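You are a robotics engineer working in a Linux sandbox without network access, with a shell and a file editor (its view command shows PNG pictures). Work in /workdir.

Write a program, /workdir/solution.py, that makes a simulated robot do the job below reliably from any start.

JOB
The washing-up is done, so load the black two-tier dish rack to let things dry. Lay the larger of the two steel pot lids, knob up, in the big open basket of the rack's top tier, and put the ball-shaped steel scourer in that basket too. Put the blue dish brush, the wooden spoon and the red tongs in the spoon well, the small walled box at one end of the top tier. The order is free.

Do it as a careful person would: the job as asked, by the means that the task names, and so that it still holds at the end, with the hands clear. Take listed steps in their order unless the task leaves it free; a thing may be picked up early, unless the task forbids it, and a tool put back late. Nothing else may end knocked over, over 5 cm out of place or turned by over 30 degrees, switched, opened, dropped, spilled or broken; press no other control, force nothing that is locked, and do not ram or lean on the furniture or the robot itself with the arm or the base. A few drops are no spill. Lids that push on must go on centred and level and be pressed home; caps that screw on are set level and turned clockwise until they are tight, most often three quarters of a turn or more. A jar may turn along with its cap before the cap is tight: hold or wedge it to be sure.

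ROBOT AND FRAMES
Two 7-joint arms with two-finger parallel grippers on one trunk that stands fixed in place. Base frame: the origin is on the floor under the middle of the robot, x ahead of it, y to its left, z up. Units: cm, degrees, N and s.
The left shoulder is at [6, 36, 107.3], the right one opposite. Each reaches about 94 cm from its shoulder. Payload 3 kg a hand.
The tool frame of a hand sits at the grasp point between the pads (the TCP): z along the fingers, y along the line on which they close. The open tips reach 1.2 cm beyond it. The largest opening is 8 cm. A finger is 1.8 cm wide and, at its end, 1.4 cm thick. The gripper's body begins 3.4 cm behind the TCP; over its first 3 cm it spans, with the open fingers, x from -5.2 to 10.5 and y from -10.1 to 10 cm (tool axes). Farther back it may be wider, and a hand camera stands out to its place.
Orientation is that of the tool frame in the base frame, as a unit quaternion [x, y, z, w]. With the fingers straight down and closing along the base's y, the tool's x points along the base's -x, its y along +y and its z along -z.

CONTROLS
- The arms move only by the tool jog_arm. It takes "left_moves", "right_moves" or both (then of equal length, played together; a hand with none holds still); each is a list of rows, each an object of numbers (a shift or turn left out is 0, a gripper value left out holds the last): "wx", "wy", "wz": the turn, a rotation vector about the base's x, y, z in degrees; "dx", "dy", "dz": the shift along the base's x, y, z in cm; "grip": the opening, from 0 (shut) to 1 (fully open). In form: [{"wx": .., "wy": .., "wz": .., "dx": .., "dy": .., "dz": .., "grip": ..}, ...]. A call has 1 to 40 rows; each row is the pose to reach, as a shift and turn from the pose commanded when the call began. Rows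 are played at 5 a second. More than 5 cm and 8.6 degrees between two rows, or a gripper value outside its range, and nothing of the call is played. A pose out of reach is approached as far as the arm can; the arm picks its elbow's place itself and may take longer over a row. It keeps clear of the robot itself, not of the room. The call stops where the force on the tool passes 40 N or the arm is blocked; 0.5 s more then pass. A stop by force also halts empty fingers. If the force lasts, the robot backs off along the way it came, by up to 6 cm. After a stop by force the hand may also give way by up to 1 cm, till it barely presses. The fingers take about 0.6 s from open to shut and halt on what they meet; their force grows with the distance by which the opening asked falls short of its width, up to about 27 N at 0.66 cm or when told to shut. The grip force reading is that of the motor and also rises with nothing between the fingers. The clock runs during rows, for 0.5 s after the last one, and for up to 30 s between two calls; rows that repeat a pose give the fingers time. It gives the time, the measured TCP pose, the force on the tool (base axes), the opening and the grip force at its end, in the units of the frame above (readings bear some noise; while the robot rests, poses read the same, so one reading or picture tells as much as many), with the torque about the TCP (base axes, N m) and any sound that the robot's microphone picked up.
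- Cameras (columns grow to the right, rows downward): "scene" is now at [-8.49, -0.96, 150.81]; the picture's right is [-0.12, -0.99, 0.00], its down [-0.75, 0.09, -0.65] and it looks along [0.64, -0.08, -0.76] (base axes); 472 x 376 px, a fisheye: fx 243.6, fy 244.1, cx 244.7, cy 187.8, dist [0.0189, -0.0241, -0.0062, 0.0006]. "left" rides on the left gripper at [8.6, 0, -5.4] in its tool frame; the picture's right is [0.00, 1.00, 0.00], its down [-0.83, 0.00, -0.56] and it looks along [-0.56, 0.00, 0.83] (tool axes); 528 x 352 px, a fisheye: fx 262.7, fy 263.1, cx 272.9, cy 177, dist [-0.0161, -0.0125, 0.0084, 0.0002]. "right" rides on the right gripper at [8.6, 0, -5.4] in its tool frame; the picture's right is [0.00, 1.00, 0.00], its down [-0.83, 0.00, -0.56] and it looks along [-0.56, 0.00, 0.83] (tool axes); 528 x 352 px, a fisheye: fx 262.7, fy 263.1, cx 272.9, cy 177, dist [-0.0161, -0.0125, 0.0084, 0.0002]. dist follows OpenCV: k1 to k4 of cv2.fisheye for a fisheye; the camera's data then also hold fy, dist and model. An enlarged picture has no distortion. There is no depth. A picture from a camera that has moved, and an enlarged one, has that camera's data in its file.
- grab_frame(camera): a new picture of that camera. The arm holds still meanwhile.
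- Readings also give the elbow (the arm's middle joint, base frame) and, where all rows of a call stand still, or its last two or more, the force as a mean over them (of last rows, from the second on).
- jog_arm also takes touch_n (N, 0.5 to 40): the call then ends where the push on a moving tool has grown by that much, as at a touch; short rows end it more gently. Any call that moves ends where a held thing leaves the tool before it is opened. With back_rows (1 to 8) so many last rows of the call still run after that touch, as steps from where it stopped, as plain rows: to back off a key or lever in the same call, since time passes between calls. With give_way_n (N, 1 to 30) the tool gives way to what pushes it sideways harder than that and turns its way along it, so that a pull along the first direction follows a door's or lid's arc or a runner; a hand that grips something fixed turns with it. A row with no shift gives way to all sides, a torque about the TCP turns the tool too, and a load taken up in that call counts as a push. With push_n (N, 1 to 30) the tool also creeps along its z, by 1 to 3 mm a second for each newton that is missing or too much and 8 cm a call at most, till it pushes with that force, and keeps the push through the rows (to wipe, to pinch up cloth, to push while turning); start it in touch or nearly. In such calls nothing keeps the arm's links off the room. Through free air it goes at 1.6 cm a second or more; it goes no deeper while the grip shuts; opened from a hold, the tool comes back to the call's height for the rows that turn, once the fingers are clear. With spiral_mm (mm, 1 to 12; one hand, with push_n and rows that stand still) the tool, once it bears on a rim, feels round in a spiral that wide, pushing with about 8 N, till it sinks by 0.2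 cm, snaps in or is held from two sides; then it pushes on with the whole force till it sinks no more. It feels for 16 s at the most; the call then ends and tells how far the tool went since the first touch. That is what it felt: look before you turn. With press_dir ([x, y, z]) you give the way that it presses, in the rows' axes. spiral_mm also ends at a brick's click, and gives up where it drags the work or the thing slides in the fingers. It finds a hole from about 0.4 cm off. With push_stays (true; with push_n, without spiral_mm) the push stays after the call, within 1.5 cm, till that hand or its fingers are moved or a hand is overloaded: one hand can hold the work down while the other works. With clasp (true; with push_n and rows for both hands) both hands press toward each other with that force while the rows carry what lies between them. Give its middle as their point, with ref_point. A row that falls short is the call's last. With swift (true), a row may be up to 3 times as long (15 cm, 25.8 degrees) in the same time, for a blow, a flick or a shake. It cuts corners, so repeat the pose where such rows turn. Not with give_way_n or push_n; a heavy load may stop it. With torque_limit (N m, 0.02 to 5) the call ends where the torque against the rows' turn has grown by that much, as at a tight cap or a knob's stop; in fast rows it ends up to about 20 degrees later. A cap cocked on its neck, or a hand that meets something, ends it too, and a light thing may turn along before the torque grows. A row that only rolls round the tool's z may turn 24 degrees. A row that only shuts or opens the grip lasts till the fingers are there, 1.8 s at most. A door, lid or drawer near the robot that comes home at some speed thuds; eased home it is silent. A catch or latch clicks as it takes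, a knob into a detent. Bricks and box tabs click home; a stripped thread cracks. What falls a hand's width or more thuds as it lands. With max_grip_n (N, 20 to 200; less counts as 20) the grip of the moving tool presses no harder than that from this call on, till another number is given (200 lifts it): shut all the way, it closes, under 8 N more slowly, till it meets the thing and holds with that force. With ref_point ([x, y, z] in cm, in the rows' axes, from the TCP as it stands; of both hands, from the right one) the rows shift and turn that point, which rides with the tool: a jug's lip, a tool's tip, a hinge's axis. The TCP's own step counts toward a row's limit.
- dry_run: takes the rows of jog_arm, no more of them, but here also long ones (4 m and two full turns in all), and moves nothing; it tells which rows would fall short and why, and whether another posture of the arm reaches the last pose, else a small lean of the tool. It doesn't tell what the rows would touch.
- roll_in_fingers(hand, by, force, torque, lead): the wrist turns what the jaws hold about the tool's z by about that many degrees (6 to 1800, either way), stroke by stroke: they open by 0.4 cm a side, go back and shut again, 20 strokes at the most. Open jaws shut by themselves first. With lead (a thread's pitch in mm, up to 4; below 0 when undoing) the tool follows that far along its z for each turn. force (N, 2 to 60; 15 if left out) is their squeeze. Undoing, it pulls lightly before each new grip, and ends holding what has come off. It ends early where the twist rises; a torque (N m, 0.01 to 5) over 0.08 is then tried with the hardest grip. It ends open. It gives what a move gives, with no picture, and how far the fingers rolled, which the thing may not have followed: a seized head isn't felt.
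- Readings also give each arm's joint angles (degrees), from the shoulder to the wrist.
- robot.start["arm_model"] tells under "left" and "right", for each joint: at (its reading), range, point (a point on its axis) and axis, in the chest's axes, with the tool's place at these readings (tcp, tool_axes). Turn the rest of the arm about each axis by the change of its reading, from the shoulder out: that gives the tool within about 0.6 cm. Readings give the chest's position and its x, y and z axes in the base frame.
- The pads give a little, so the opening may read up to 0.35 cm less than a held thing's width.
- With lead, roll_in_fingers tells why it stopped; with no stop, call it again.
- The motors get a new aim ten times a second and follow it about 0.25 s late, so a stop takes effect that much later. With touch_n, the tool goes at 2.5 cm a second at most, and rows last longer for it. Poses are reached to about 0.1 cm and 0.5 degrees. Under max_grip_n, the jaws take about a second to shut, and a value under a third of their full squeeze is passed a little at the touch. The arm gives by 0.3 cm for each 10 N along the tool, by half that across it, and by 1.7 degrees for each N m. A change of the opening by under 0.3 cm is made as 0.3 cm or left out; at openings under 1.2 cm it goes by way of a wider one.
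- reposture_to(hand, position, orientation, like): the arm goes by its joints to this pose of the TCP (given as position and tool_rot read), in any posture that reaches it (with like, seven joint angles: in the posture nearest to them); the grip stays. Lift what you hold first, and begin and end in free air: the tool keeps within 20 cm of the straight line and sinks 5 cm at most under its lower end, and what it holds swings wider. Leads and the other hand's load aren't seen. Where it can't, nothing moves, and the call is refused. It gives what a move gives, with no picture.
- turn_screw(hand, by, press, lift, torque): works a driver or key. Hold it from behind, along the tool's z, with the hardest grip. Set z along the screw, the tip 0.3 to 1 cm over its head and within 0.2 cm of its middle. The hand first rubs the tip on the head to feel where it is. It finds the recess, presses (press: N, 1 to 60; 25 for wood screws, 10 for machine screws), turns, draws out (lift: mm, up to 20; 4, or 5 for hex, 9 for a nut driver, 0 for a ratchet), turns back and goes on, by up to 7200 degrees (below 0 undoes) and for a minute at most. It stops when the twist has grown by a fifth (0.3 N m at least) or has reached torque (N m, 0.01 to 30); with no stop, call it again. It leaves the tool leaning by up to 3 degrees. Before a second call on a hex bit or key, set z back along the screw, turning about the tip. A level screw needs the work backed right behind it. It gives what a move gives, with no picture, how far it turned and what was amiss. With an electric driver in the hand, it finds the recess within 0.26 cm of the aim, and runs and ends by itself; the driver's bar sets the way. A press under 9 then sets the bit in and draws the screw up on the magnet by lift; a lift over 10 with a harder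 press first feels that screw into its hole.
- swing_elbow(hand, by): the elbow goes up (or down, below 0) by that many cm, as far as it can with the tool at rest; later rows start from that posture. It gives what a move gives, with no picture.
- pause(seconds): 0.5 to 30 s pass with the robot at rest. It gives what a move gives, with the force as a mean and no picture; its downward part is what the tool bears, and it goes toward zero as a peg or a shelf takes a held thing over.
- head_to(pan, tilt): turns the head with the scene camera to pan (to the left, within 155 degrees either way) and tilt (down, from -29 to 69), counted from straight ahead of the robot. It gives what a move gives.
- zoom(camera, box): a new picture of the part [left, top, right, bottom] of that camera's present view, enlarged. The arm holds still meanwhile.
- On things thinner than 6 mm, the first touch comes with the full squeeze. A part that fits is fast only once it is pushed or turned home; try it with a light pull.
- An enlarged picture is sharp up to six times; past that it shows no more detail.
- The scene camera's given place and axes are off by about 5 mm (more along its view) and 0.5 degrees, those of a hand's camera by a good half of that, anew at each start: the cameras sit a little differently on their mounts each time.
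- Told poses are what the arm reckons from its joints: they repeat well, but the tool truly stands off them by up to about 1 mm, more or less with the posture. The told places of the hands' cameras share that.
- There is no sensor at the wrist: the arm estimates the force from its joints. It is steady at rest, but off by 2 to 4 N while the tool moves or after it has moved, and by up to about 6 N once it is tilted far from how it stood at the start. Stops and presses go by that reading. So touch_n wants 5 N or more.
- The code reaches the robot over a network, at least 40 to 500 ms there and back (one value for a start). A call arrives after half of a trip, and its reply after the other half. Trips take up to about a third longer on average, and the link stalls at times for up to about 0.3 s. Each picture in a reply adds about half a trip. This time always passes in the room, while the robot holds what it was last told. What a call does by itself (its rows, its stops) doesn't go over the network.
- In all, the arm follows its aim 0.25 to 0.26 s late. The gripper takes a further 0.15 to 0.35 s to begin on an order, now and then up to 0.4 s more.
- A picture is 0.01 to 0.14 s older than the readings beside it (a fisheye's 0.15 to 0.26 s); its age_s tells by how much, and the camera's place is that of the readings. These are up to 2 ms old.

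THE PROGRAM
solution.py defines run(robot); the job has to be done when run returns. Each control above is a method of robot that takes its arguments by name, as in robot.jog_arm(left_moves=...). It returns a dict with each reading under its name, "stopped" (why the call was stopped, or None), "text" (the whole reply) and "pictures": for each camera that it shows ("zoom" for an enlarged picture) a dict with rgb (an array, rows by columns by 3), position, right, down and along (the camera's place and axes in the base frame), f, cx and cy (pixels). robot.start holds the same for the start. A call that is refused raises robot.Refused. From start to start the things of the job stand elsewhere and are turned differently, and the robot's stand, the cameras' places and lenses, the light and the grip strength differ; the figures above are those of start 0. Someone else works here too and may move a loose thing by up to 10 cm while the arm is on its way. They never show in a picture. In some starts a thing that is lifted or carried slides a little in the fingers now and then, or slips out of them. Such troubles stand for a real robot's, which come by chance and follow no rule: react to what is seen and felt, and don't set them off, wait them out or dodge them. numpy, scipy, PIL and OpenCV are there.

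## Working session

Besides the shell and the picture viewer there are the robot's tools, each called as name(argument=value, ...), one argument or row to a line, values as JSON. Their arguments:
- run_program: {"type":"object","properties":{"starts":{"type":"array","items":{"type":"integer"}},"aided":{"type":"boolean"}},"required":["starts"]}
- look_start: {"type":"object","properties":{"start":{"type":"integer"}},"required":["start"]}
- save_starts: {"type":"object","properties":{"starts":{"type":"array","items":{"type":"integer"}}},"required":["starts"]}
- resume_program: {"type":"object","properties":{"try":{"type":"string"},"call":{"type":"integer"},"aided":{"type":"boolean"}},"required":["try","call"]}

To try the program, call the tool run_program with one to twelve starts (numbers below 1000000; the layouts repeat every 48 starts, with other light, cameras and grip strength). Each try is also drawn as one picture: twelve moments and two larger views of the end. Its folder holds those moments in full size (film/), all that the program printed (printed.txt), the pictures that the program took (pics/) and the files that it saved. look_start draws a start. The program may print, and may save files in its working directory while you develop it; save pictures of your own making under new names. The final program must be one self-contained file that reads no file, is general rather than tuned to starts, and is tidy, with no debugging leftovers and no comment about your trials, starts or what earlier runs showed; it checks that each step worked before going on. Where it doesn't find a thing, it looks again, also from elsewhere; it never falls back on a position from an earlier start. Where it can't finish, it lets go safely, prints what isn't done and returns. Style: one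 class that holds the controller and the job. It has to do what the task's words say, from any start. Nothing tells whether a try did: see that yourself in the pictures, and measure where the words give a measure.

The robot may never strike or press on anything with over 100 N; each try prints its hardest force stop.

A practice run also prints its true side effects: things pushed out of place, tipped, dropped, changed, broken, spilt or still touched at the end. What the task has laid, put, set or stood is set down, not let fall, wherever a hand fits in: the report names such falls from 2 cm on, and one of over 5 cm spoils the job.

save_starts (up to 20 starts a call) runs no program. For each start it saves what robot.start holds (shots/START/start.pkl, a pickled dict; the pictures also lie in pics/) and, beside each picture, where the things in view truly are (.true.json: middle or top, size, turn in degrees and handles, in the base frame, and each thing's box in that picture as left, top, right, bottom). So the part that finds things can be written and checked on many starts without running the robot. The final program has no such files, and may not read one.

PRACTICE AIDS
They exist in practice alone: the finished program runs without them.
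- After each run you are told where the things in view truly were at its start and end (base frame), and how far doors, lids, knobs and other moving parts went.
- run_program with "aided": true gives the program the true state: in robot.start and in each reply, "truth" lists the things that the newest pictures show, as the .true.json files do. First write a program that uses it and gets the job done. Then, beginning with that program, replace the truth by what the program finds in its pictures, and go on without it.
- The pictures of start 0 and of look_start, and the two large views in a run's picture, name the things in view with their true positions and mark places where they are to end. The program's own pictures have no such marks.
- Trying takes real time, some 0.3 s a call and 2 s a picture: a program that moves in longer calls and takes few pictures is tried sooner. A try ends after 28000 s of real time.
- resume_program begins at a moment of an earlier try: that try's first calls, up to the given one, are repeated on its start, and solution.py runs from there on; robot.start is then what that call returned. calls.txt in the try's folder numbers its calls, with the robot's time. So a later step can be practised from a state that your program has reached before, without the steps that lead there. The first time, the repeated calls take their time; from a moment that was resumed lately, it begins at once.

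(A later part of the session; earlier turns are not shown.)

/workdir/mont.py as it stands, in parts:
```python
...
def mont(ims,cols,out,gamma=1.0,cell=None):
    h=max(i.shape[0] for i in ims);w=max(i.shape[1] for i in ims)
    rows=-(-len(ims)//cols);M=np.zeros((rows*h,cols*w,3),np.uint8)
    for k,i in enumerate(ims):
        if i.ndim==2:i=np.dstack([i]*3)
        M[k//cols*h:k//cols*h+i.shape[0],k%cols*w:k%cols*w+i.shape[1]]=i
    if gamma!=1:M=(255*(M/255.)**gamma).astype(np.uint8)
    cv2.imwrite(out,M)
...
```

run_program(
  starts=[1048,1049,1050,1051,1052,1053,1054,1055,1056,1057,1058,1059],
)

```text
start 1048: the program ran to its end; ended at 540 s after 283 calls; force stops 0; side effects: none; picture: runs/042_start1048/film.png
truly, at the start (base frame, cm): large steel lid middle [64.0, 12.0, 88.9], turned 180.0 degrees; dish rack top basket top [64.4, -36.5, 103.6], turned -180.0 degrees; steel scourer middle [64.7, 30.3, 87.7], turned 70.0 degrees; dish brush middle [86.9, 28.5, 88.0], turned -92.0 degrees; dish rack spoon well top [59.0, -14.8, 103.6], turned -180.0 degrees; wooden spoon middle [63.1, 44.7, 86.8], turned -159.0 degrees; tongs middle [65.5, -63.5, 87.5], turned 180.0 degrees
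truly, at the end (base frame, cm): large steel lid middle [62.9, -33.9, 110.9], turned 158.0 degrees; dish rack top basket top [64.4, -36.6, 103.6], turned -180.0 degrees; steel scourer middle [64.4, -47.6, 105.7], turned -12.0 degrees; dish brush middle [58.1, -11.1, 111.8], turned -81.0 degrees; dish rack spoon well top [59.0, -14.9, 103.6], turned -180.0 degrees; wooden spoon middle [55.4, -9.8, 112.8], turned -93.0 degrees; tongs middle [60.6, -10.1, 112.9], turned 94.0 degrees; dish rack middle [62.5, -29.6, 99.7], turned -180.0 degrees
truly, parts that move: kettle lid turns from 0 (shut) to 82 (open) degrees: -0 at the start, -0 to -0 on the way, -0 at the end; kitchen scale tare button slides from 0 (shut) to 2 (open) mm: -0 at the start, -0 to -0 on the way, -0 at the end; kettle switch turns from 0 (shut) to 14 (open) degrees: 0 at the start, 0 to 0 on the way, 0 at the end; top drawer slides from 0 (shut) to 515 (open) mm: -0 at the start, -0 to -0 on the way, -0 at the end; right low cupboard door turns from 0 (shut) to 108 (open) degrees: 0 at the start, 0 to 0 on the way, 0 at the end; induction plate heat dial turns from 210 (shut) to 0 (open) degrees: 210 at the start, 210 to 210 on the way, 210 at the end
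large lid: it has left the fingers
dish brush: the left arm was stopped on its way: stopped (left hand): the held thing left the tool; the commanded pose is now the measured one
The rack is loaded.

start 1049: the program ran to its end; ended at 623 s after 284 calls; force stops 0; side effects: none; picture: runs/042_start1049/film.png
truly, at the start (base frame, cm): large steel lid middle [64.0, 14.7, 88.9], turned -92.0 degrees; dish rack top basket top [64.3, -31.5, 103.6], turned 180.0 degrees; steel scourer middle [66.2, 34.7, 87.7], turned -65.0 degrees; dish brush middle [81.0, 31.0, 88.0], turned -88.0 degrees; dish rack spoon well top [58.9, -9.8, 103.6], turned 180.0 degrees; wooden spoon middle [65.0, 45.0, 86.8], turned 180.0 degrees; tongs middle [61.0, -61.9, 87.5], turned -135.0 degrees
truly, at the end (base frame, cm): large steel lid middle [63.8, -27.5, 111.1], turned -125.0 degrees; dish rack top basket top [64.3, -31.5, 103.6], turned 180.0 degrees; steel scourer middle [64.5, -41.6, 105.3], turned -122.0 degrees; dish brush middle [57.9, -7.1, 112.9], turned -83.0 degrees; dish rack spoon well top [58.9, -9.8, 103.6], turned 180.0 degrees; wooden spoon middle [55.9, -4.4, 113.0], turned -97.0 degrees; tongs middle [60.6, -5.0, 112.9], turned 93.0 degrees
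truly, parts that move: kettle lid turns from 0 (shut) to 82 (open) degrees: -0 at the start, -0 to -0 on the way, -0 at the end; kitchen scale tare button slides from 0 (shut) to 2 (open) mm: -0 at the start, -0 to -0 on the way, -0 at the end; kettle switch turns from 0 (shut) to 14 (open) degrees: 0 at the start, 0 to 0 on the way, 0 at the end; top drawer slides from 0 (shut) to 515 (open) mm: -0 at the start, -0 to -0 on the way, -0 at the end; right low cupboard door turns from 0 (shut) to 108 (open) degrees: 0 at the start, 0 to 0 on the way, 0 at the end
scourer: it is no longer where it was seen
wooden spoon: it has left the fingers
The rack is loaded.

start 1050: the program ran to its end; ended at 531 s after 246 calls; force stops 0; side effects: none; picture: runs/042_start1050/film.png
truly, at the start (base frame, cm): large steel lid middle [64.0, 12.0, 88.9], turned 180.0 degrees; dish rack top basket top [64.4, -36.5, 103.6], turned -180.0 degrees; steel scourer middle [59.4, 27.8, 87.7], turned 178.0 degrees; dish brush middle [81.0, 26.0, 88.0], turned -88.0 degrees; dish rack spoon well top [59.0, -14.8, 103.6], turned -180.0 degrees; wooden spoon middle [65.0, 40.0, 86.8], turned 180.0 degrees; tongs middle [69.2, -63.0, 87.5], turned -2.0 degrees
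truly, at the end (base frame, cm): large steel lid middle [64.4, -33.0, 111.1], turned 149.0 degrees; dish rack top basket top [64.3, -36.5, 103.6], turned -180.0 degrees; steel scourer middle [64.4, -46.6, 105.3], turned 99.0 degrees; dish brush middle [56.5, -11.7, 112.2], turned -76.0 degrees; dish rack spoon well top [58.9, -14.8, 103.6], turned -180.0 degrees; wooden spoon middle [54.4, -9.5, 113.0], turned -85.0 degrees; tongs middle [60.3, -10.0, 112.9], turned 94.0 degrees; dish rack middle [62.5, -29.5, 99.7], turned -180.0 degrees
truly, parts that move: kettle lid turns from 0 (shut) to 82 (open) degrees: -0 at the start, -0 to -0 on the way, -0 at the end; kettle switch turns from 0 (shut) to 14 (open) degrees: 0 at the start, 0 to 0 on the way, 0 at the end; kitchen scale tare button slides from 0 (shut) to 2 (open) mm: -0 at the start, -0 to -0 on the way, -0 at the end; top drawer slides from 0 (shut) to 515 (open) mm: -0 at the start, -0 to -0 on the way, -0 at the end; right low cupboard door turns from 0 (shut) to 108 (open) degrees: 0 at the start, 0 to 0 on the way, 0 at the end
The rack is loaded.

start 1051: the program ran to its end; ended at 443 s after 225 calls; force stops 0; side effects: none; picture: runs/042_start1051/film.png
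truly, at the start (base frame, cm): large steel lid middle [68.3, 10.0, 88.9], turned 164.0 degrees; dish rack top basket top [69.3, -36.5, 103.6], turned 180.0 degrees; steel scourer middle [76.0, 30.4, 87.7], turned 144.0 degrees; dish brush middle [86.0, 26.0, 88.0], turned -88.0 degrees; dish rack spoon well top [63.9, -14.8, 103.6], turned 180.0 degrees; wooden spoon middle [70.0, 40.0, 86.8], turned 180.0 degrees; tongs middle [65.2, -66.8, 87.5], turned -167.0 degrees; dish rack middle [67.5, -29.5, 99.7], turned 180.0 degrees
truly, at the end (base frame, cm): large steel lid middle [68.4, -32.6, 111.2], turned 133.0 degrees; dish rack top basket top [69.3, -36.5, 103.6], turned 180.0 degrees; steel scourer middle [69.4, -46.7, 105.3], turned 65.0 degrees; dish brush middle [61.5, -11.8, 112.1], turned -77.0 degrees; dish rack spoon well top [63.9, -14.8, 103.6], turned 180.0 degrees; wooden spoon middle [58.8, -9.6, 112.9], turned -83.0 degrees; tongs middle [65.2, -9.9, 112.9], turned 94.0 degrees
truly, parts that move: kitchen scale tare button slides from 0 (shut) to 2 (open) mm: -0 at the start, -0 to -0 on the way, -0 at the end; kettle lid turns from 0 (shut) to 82 (open) degrees: -0 at the start, -0 to -0 on the way, -0 at the end; kettle switch turns from 0 (shut) to 14 (open) degrees: 0 at the start, 0 to 0 on the way, 0 at the end; top drawer slides from 0 (shut) to 515 (open) mm: -0 at the start, -0 to -0 on the way, -0 at the end
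The rack is loaded.

start 1052: the program ran to its end; ended at 402 s after 220 calls; force stops 0; side effects: none; picture: runs/042_start1052/film.png
truly, at the start (base frame, cm): large steel lid middle [65.8, 11.5, 88.9], turned -92.0 degrees; dish rack top basket top [64.4, -31.5, 103.6], turned -180.0 degrees; steel scourer middle [71.5, 32.9, 87.7], turned -54.0 degrees; dish brush middle [81.0, 31.0, 88.0], turned -88.0 degrees; dish rack spoon well top [59.0, -9.8, 103.6], turned -180.0 degrees; wooden spoon middle [65.0, 45.0, 86.8], turned 180.0 degrees; tongs middle [60.7, -54.5, 87.2], turned 7.0 degrees
truly, at the end (base frame, cm): large steel lid middle [64.1, -28.4, 111.1], turned -110.0 degrees; dish rack top basket top [64.0, -31.7, 103.6], turned 180.0 degrees; steel scourer middle [64.2, -42.9, 105.7], turned -134.0 degrees; dish brush middle [57.2, -7.2, 112.9], turned -80.0 degrees; dish rack spoon well top [58.8, -9.9, 103.5], turned 180.0 degrees; wooden spoon middle [55.6, -4.6, 113.0], turned -95.0 degrees; tongs middle [60.2, -4.9, 113.0], turned 92.0 degrees
truly, parts that move: kettle lid turns from 0 (shut) to 82 (open) degrees: -0 at the start, -0 to -0 on the way, -0 at the end; kettle switch turns from 0 (shut) to 14 (open) degrees: 0 at the start, 0 to 0 on the way, 0 at the end; kitchen scale tare button slides from 0 (shut) to 2 (open) mm: -0 at the start, -0 to -0 on the way, -0 at the end; top drawer slides from 0 (shut) to 515 (open) mm: -0 at the start, -0 to -0 on the way, -0 at the end
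The rack is loaded.

start 1053: the program ran to its end; ended at 477 s after 255 calls; force stops 0; side effects: none; picture: runs/042_start1053/film.png
truly, at the start (base frame, cm): large steel lid middle [62.0, 14.7, 88.9], turned 178.0 degrees; dish rack top basket top [64.3, -31.5, 103.6], turned 180.0 degrees; steel scourer middle [55.5, 36.1, 87.7], turned -166.0 degrees; dish brush middle [81.0, 31.0, 88.0], turned -88.0 degrees; dish rack spoon well top [58.9, -9.8, 103.6], turned 180.0 degrees; wooden spoon middle [61.3, 45.8, 86.8], turned 179.0 degrees; tongs middle [59.6, -61.2, 87.5], turned 134.0 degrees; dish rack middle [62.5, -24.5, 99.7], turned 180.0 degrees
truly, at the end (base frame, cm): large steel lid middle [64.5, -27.9, 111.1], turned 148.0 degrees; dish rack top basket top [64.3, -31.5, 103.6], turned 180.0 degrees; steel scourer middle [64.5, -41.7, 105.3], turned 116.0 degrees; dish brush middle [58.1, -7.0, 112.9], turned -84.0 degrees; dish rack spoon well top [58.9, -9.8, 103.6], turned 180.0 degrees; wooden spoon middle [56.1, -4.4, 113.1], turned -95.0 degrees; tongs middle [60.9, -5.1, 112.8], turned 94.0 degrees
truly, parts that move: kettle lid turns from 0 (shut) to 82 (open) degrees: -0 at the start, -0 to -0 on the way, -0 at the end; kitchen scale tare button slides from 0 (shut) to 2 (open) mm: -0 at the start, -0 to -0 on the way, -0 at the end; kettle switch turns from 0 (shut) to 14 (open) degrees: 0 at the start, 0 to 0 on the way, 0 at the end; top drawer slides from 0 (shut) to 515 (open) mm: -0 at the start, -0 to -0 on the way, -0 at the end; right low cupboard door turns from 0 (shut) to 108 (open) degrees: 0 at the start, 0 to 0 on the way, 0 at the end
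tongs: it has left the fingers
The rack is loaded.

start 1054: the program ran to its end; ended at 393 s after 222 calls; force stops 0; side effects: none; picture: runs/042_start1054/film.png
truly, at the start (base frame, cm): large steel lid middle [63.9, 12.1, 88.9], turned 2.0 degrees; dish rack top basket top [64.4, -31.5, 103.6], turned -180.0 degrees; steel scourer middle [70.2, 34.6, 87.7], turned 148.0 degrees; dish brush middle [81.0, 31.0, 88.0], turned -88.0 degrees; dish rack spoon well top [59.0, -9.8, 103.6], turned -180.0 degrees; wooden spoon middle [65.0, 45.0, 86.8], turned 180.0 degrees; tongs middle [68.3, -59.4, 87.5], turned 178.0 degrees
truly, at the end (base frame, cm): large steel lid middle [64.2, -28.4, 111.1], turned -12.0 degrees; dish rack top basket top [64.4, -31.5, 103.6], turned -180.0 degrees; steel scourer middle [64.6, -42.6, 105.7], turned 74.0 degrees; dish brush middle [58.5, -6.8, 112.7], turned -83.0 degrees; dish rack spoon well top [59.0, -9.8, 103.6], turned -180.0 degrees; wooden spoon middle [55.4, -4.6, 112.9], turned -93.0 degrees; tongs middle [60.6, -5.1, 112.8], turned 94.0 degrees
truly, parts that move: kettle lid turns from 0 (shut) to 82 (open) degrees: -0 at the start, -0 to -0 on the way, -0 at the end; kettle switch turns from 0 (shut) to 14 (open) degrees: 0 at the start, 0 to 0 on the way, 0 at the end; kitchen scale tare button slides from 0 (shut) to 2 (open) mm: -0 at the start, -0 to -0 on the way, -0 at the end; top drawer slides from 0 (shut) to 515 (open) mm: -0 at the start, -0 to -0 on the way, -0 at the end; right low cupboard door turns from 0 (shut) to 108 (open) degrees: 0 at the start, 0 to 0 on the way, 0 at the end
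The rack is loaded.

start 1055: the program ran to its end; ended at 443 s after 252 calls; force stops 0; side effects: none; picture: runs/042_start1055/film.png
truly, at the start (base frame, cm): large steel lid middle [64.0, 17.0, 88.9], turned 180.0 degrees; dish rack top basket top [64.3, -31.5, 103.6], turned 180.0 degrees; steel scourer middle [53.7, 34.9, 87.7], turned 88.0 degrees; dish brush middle [81.0, 31.0, 88.0], turned -88.0 degrees; dish rack spoon well top [58.9, -9.8, 103.6], turned 180.0 degrees; wooden spoon middle [60.5, 47.4, 86.8], turned 161.0 degrees; tongs middle [60.4, -62.4, 87.5], turned -57.0 degrees; dish rack middle [62.5, -24.5, 99.7], turned 180.0 degrees
truly, at the end (base frame, cm): large steel lid middle [64.5, -28.5, 111.1], turned 148.0 degrees; dish rack top basket top [64.6, -31.8, 103.6], turned -180.0 degrees; steel scourer middle [64.8, -42.8, 105.8], turned 16.0 degrees; dish brush middle [53.8, -8.0, 111.7], turned -53.0 degrees; dish rack spoon well top [59.0, -10.1, 103.6], turned -180.0 degrees; wooden spoon middle [55.4, -4.9, 112.9], turned -94.0 degrees; tongs middle [60.1, -5.2, 113.0], turned 94.0 degrees
truly, parts that move: kettle lid turns from 0 (shut) to 82 (open) degrees: -0 at the start, -0 to -0 on the way, -0 at the end; kitchen scale tare button slides from 0 (shut) to 2 (open) mm: -0 at the start, -0 to -0 on the way, -0 at the end; kettle switch turns from 0 (shut) to 14 (open) degrees: 0 at the start, 0 to 0 on the way, 0 at the end; top drawer slides from 0 (shut) to 515 (open) mm: -0 at the start, -0 to -0 on the way, -0 at the end; right low cupboard door turns from 0 (shut) to 108 (open) degrees: 0 at the start, 0 to 0 on the way, 0 at the end
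large lid: the right hand met something on its way
The rack is loaded.

start 1056: the program ran to its end; ended at 480 s after 251 calls; force stops 0; side effects: none; picture: runs/042_start1056/film.png
truly, at the start (base frame, cm): large steel lid middle [62.4, 15.5, 88.9], turned 104.0 degrees; dish rack top basket top [64.3, -31.5, 103.6], turned 180.0 degrees; steel scourer middle [54.5, 35.5, 87.7], turned -125.0 degrees; dish brush middle [81.0, 31.0, 88.0], turned -88.0 degrees; dish rack spoon well top [58.9, -9.8, 103.6], turned 180.0 degrees; wooden spoon middle [65.0, 45.0, 86.8], turned 180.0 degrees; tongs middle [63.8, -62.5, 87.5], turned -122.0 degrees; dish rack middle [62.5, -24.5, 99.7], turned 180.0 degrees
truly, at the end (base frame, cm): large steel lid middle [64.4, -28.5, 111.1], turned 73.0 degrees; dish rack top basket top [64.3, -31.5, 103.6], turned 180.0 degrees; steel scourer middle [64.3, -42.4, 105.7], turned 168.0 degrees; dish brush middle [57.2, -6.7, 112.2], turned -81.0 degrees; dish rack spoon well top [58.9, -9.8, 103.6], turned 180.0 degrees; wooden spoon middle [55.2, -4.5, 113.0], turned -92.0 degrees; tongs middle [60.7, -5.0, 112.9], turned 96.0 degrees
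truly, parts that move: kettle lid turns from 0 (shut) to 82 (open) degrees: -0 at the start, -0 to -0 on the way, -0 at the end; kitchen scale tare button slides from 0 (shut) to 2 (open) mm: -0 at the start, -0 to -0 on the way, -0 at the end; kettle switch turns from 0 (shut) to 14 (open) degrees: 0 at the start, 0 to 0 on the way, 0 at the end; top drawer slides from 0 (shut) to 515 (open) mm: -0 at the start, -0 to -0 on the way, -0 at the end; right low cupboard door turns from 0 (shut) to 108 (open) degrees: 0 at the start, 0 to 0 on the way, 0 at the end
scourer: the fingers did not take it (opening 0.0 cm)
The rack is loaded.

start 1057: the program ran to its end; ended at 433 s after 221 calls; force stops 0; side effects: none; picture: runs/042_start1057/film.png
truly, at the start (base frame, cm): large steel lid middle [65.5, 13.1, 88.9], turned 0.0 degrees; dish rack top basket top [64.3, -36.5, 103.6], turned 180.0 degrees; steel scourer middle [63.8, 31.1, 87.7], turned -159.0 degrees; dish brush middle [81.0, 26.0, 88.0], turned -88.0 degrees; dish rack spoon well top [58.9, -14.8, 103.6], turned 180.0 degrees; wooden spoon middle [65.0, 40.0, 86.8], turned 180.0 degrees; tongs middle [66.6, -58.9, 87.5], turned -170.0 degrees; dish rack middle [62.5, -29.5, 99.7], turned 180.0 degrees
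truly, at the end (base frame, cm): large steel lid middle [63.7, -32.8, 111.2], turned -30.0 degrees; dish rack top basket top [64.3, -36.5, 103.6], turned 180.0 degrees; steel scourer middle [64.4, -46.8, 105.3], turned 122.0 degrees; dish brush middle [58.9, -12.5, 113.5], turned -86.0 degrees; dish rack spoon well top [58.9, -14.8, 103.6], turned 180.0 degrees; wooden spoon middle [55.6, -9.6, 112.9], turned -93.0 degrees; tongs middle [60.4, -10.1, 112.8], turned 96.0 degrees; dish rack middle [62.5, -29.5, 99.7], turned 180.0 degrees
truly, parts that move: kettle lid turns from 0 (shut) to 82 (open) degrees: -0 at the start, -0 to -0 on the way, -0 at the end; kitchen scale tare button slides from 0 (shut) to 2 (open) mm: -0 at the start, -0 to -0 on the way, -0 at the end; kettle switch turns from 0 (shut) to 14 (open) degrees: 0 at the start, 0 to 0 on the way, 0 at the end; top drawer slides from 0 (shut) to 515 (open) mm: -0 at the start, -0 to -0 on the way, -0 at the end; right low cupboard door turns from 0 (shut) to 108 (open) degrees: 0 at the start, 0 to 0 on the way, 0 at the end
The rack is loaded.

start 1058: the program ran to its end; ended at 409 s after 221 calls; force stops 0; side effects: none; picture: runs/042_start1058/film.png
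truly, at the start (base frame, cm): large steel lid middle [59.3, 17.1, 88.9], turned 8.0 degrees; dish rack top basket top [64.3, -31.5, 103.6], turned 180.0 degrees; steel scourer middle [69.8, 35.9, 87.7], turned -74.0 degrees; dish brush middle [81.0, 31.0, 88.0], turned -88.0 degrees; dish rack spoon well top [58.9, -9.8, 103.6], turned 180.0 degrees; wooden spoon middle [65.0, 45.0, 86.8], turned 180.0 degrees; tongs middle [69.9, -59.8, 87.5], turned -176.0 degrees; dish rack middle [62.5, -24.5, 99.7], turned 180.0 degrees
truly, at the end (base frame, cm): large steel lid middle [64.5, -28.2, 111.1], turned -37.0 degrees; dish rack top basket top [64.3, -31.5, 103.6], turned 180.0 degrees; steel scourer middle [64.3, -42.7, 105.7], turned -161.0 degrees; dish brush middle [54.7, -7.7, 111.4], turned -53.0 degrees; dish rack spoon well top [58.9, -9.8, 103.6], turned 180.0 degrees; wooden spoon middle [55.7, -4.7, 112.8], turned -97.0 degrees; tongs middle [60.8, -5.1, 112.8], turned 95.0 degrees
truly, parts that move: kettle lid turns from 0 (shut) to 82 (open) degrees: -0 at the start, -0 to -0 on the way, -0 at the end; kitchen scale tare button slides from 0 (shut) to 2 (open) mm: -0 at the start, -0 to -0 on the way, -0 at the end; kettle switch turns from 0 (shut) to 14 (open) degrees: 0 at the start, 0 to 0 on the way, 0 at the end; top drawer slides from 0 (shut) to 515 (open) mm: -0 at the start, -0 to -0 on the way, -0 at the end; right low cupboard door turns from 0 (shut) to 108 (open) degrees: 0 at the start, 0 to 0 on the way, 0 at the end
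The rack is loaded.

start 1059: the program ran to its end; ended at 383 s after 220 calls; force stops 0; side effects: none; picture: runs/042_start1059/film.png
truly, at the start (base frame, cm): large steel lid middle [67.2, 17.2, 88.9], turned -95.0 degrees; dish rack top basket top [69.3, -31.5, 103.6], turned 180.0 degrees; steel scourer middle [74.6, 37.1, 87.7], turned -8.0 degrees; dish brush middle [86.0, 31.0, 88.0], turned -88.0 degrees; dish rack spoon well top [63.9, -9.8, 103.6], turned 180.0 degrees; wooden spoon middle [70.0, 45.0, 86.8], turned 180.0 degrees; tongs middle [68.5, -56.6, 87.5], turned -13.0 degrees; dish rack middle [67.5, -24.5, 99.7], turned 180.0 degrees
truly, at the end (base frame, cm): large steel lid middle [68.5, -27.8, 111.2], turned -125.0 degrees; dish rack top basket top [69.3, -31.5, 103.6], turned 180.0 degrees; steel scourer middle [69.5, -41.7, 105.3], turned -97.0 degrees; dish brush middle [60.3, -7.4, 111.5], turned -62.0 degrees; dish rack spoon well top [63.9, -9.8, 103.6], turned 180.0 degrees; wooden spoon middle [57.4, -4.8, 112.7], turned -72.0 degrees; tongs middle [65.0, -4.7, 113.1], turned 93.0 degrees
truly, parts that move: kitchen scale tare button slides from 0 (shut) to 2 (open) mm: -0 at the start, -0 to -0 on the way, -0 at the end; kettle lid turns from 0 (shut) to 82 (open) degrees: -0 at the start, -0 to -0 on the way, -0 at the end; kettle switch turns from 0 (shut) to 14 (open) degrees: 0 at the start, 0 to 0 on the way, 0 at the end; top drawer slides from 0 (shut) to 515 (open) mm: -0 at the start, -0 to -0 on the way, -0 at the end; right low cupboard door turns from 0 (shut) to 108 (open) degrees: 0 at the start, 0 to 0 on the way, 0 at the end
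The rack is loaded.
```

View /workdir/runs/042_start1048/film.png

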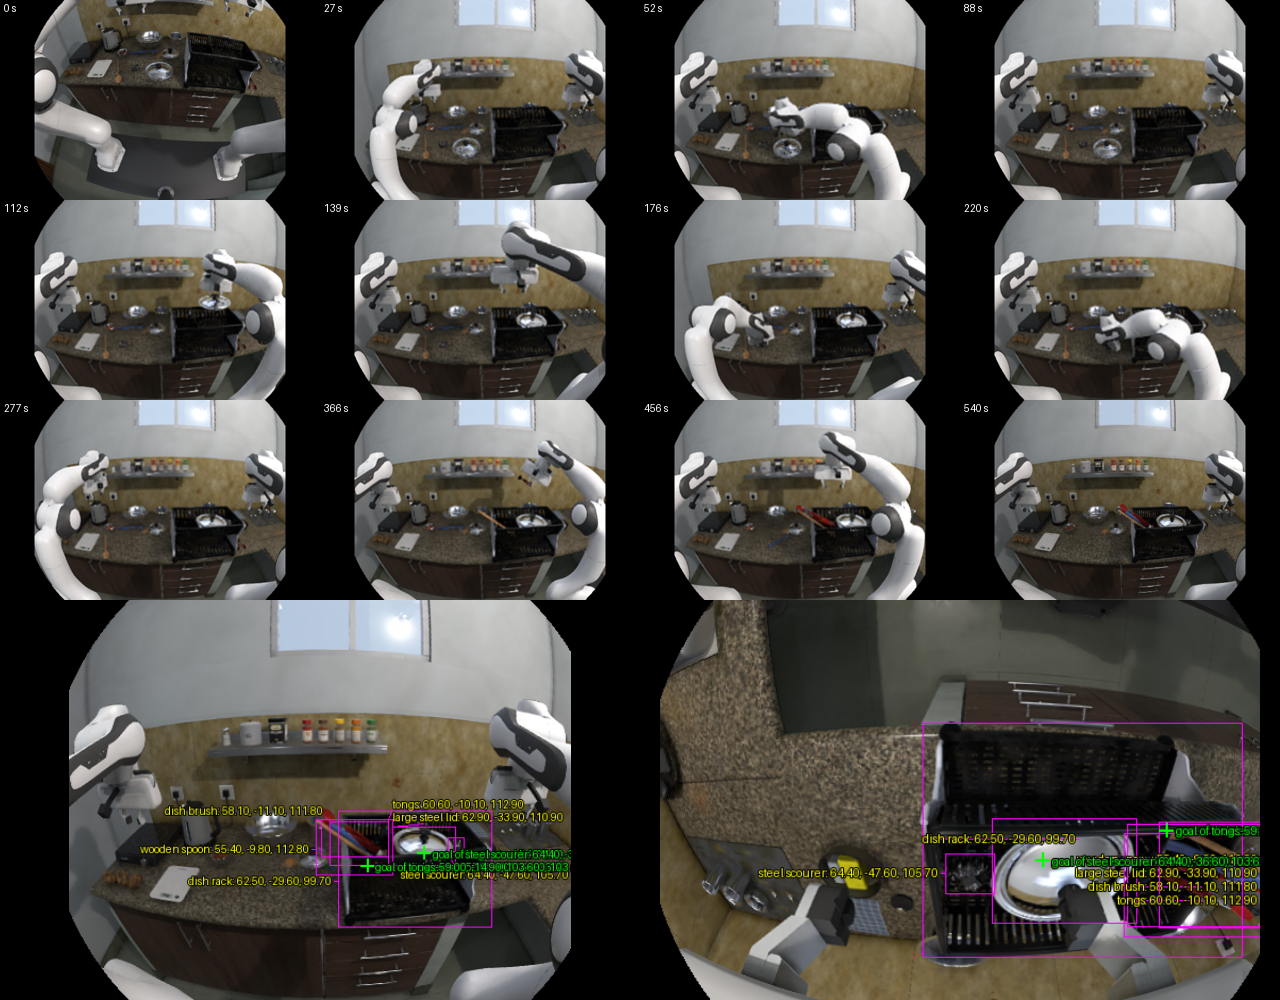

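View /workdir/runs/042_start1055/film.png

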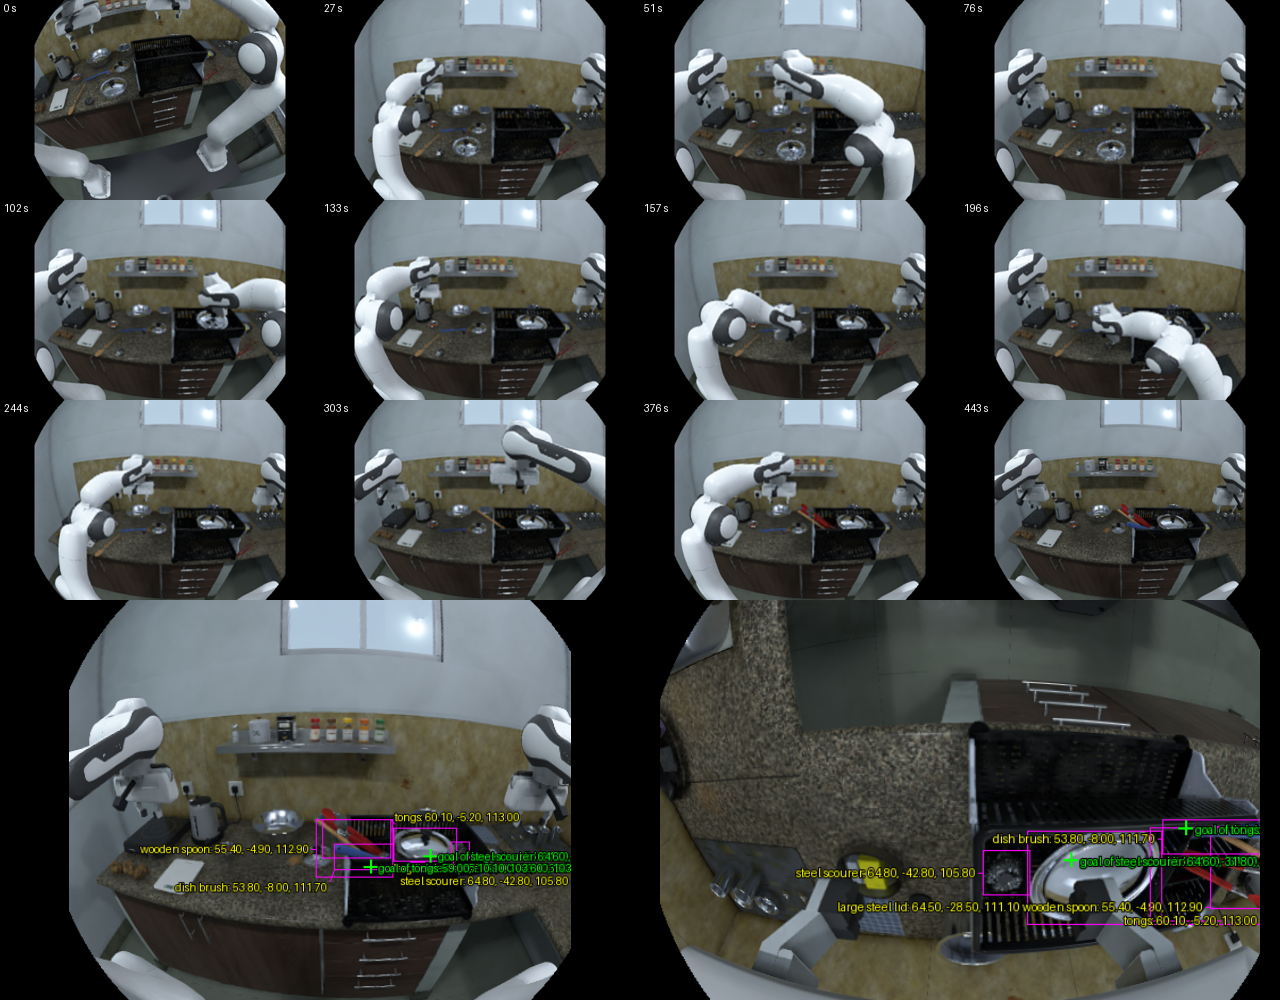

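```bash
cd /workdir; ls runs/042_start1048 runs/042_start1048/pics | tail -30; cat mont.py
```

```text
269_zoom.json
269_zoom.png
281_zoom.json
281_zoom.png
283_zoom.json
283_zoom.png
285_zoom.json
285_zoom.png
288_zoom.json
288_zoom.png
292_zoom.json
292_zoom.png
294_zoom.json
294_zoom.png
296_zoom.json
296_zoom.png
298_zoom.json
298_zoom.png
302_zoom.json
302_zoom.png
310_zoom.json
310_zoom.png
319_zoom.json
319_zoom.png
321_zoom.json
321_zoom.png
323_zoom.json
323_zoom.png
325_zoom.json
325_zoom.png
import sys,cv2,numpy as np
def mont(ims,cols,out,gamma=1.0,cell=None):
    h=max(i.shape[0] for i in ims);w=max(i.shape[1] for i in ims)
    rows=-(-len(ims)//cols);M=np.zeros((rows*h,cols*w,3),np.uint8)
    for k,i in enumerate(ims):
        if i.ndim==2:i=np.dstack([i]*3)
        M[k//cols*h:k//cols*h+i.shape[0],k%cols*w:k%cols*w+i.shape[1]]=i
    if gamma!=1:M=(255*(M/255.)**gamma).astype(np.uint8)
    cv2.imwrite(out,M)
if __name__=='__main__':
    out,cols,g=sys.argv[1],int(sys.argv[2]),float(sys.argv[3])
    ims=[cv2.imread(f) for f in sys.argv[4:]]
    for i,f in zip(ims,sys.argv[4:]): cv2.putText(i,f.split('/')[-1][:-4],(3,12),0,0.4,(0,255,255),1)
    print([i.shape for i in ims]);mont(ims,cols,out,g)
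```

```bash
cd /workdir; python3 - <<'E'
import glob,cv2,numpy as np
from mont import mont
ims=[]
for d in sorted(glob.glob('runs/042_start*')):
    fs=sorted(glob.glob(d+'/pics/*_zoom.png'))
    im=cv2.imread(fs[-2]); im=cv2.resize(im,(440,440),interpolation=cv2.INTER_AREA)
    cv2.putText(im,d[-4:],(5,20),0,0.7,(0,255,255),2); ims.append(im)
mont(ims,4,'m0.png',0.7)
E
```

```text
(no output)
```

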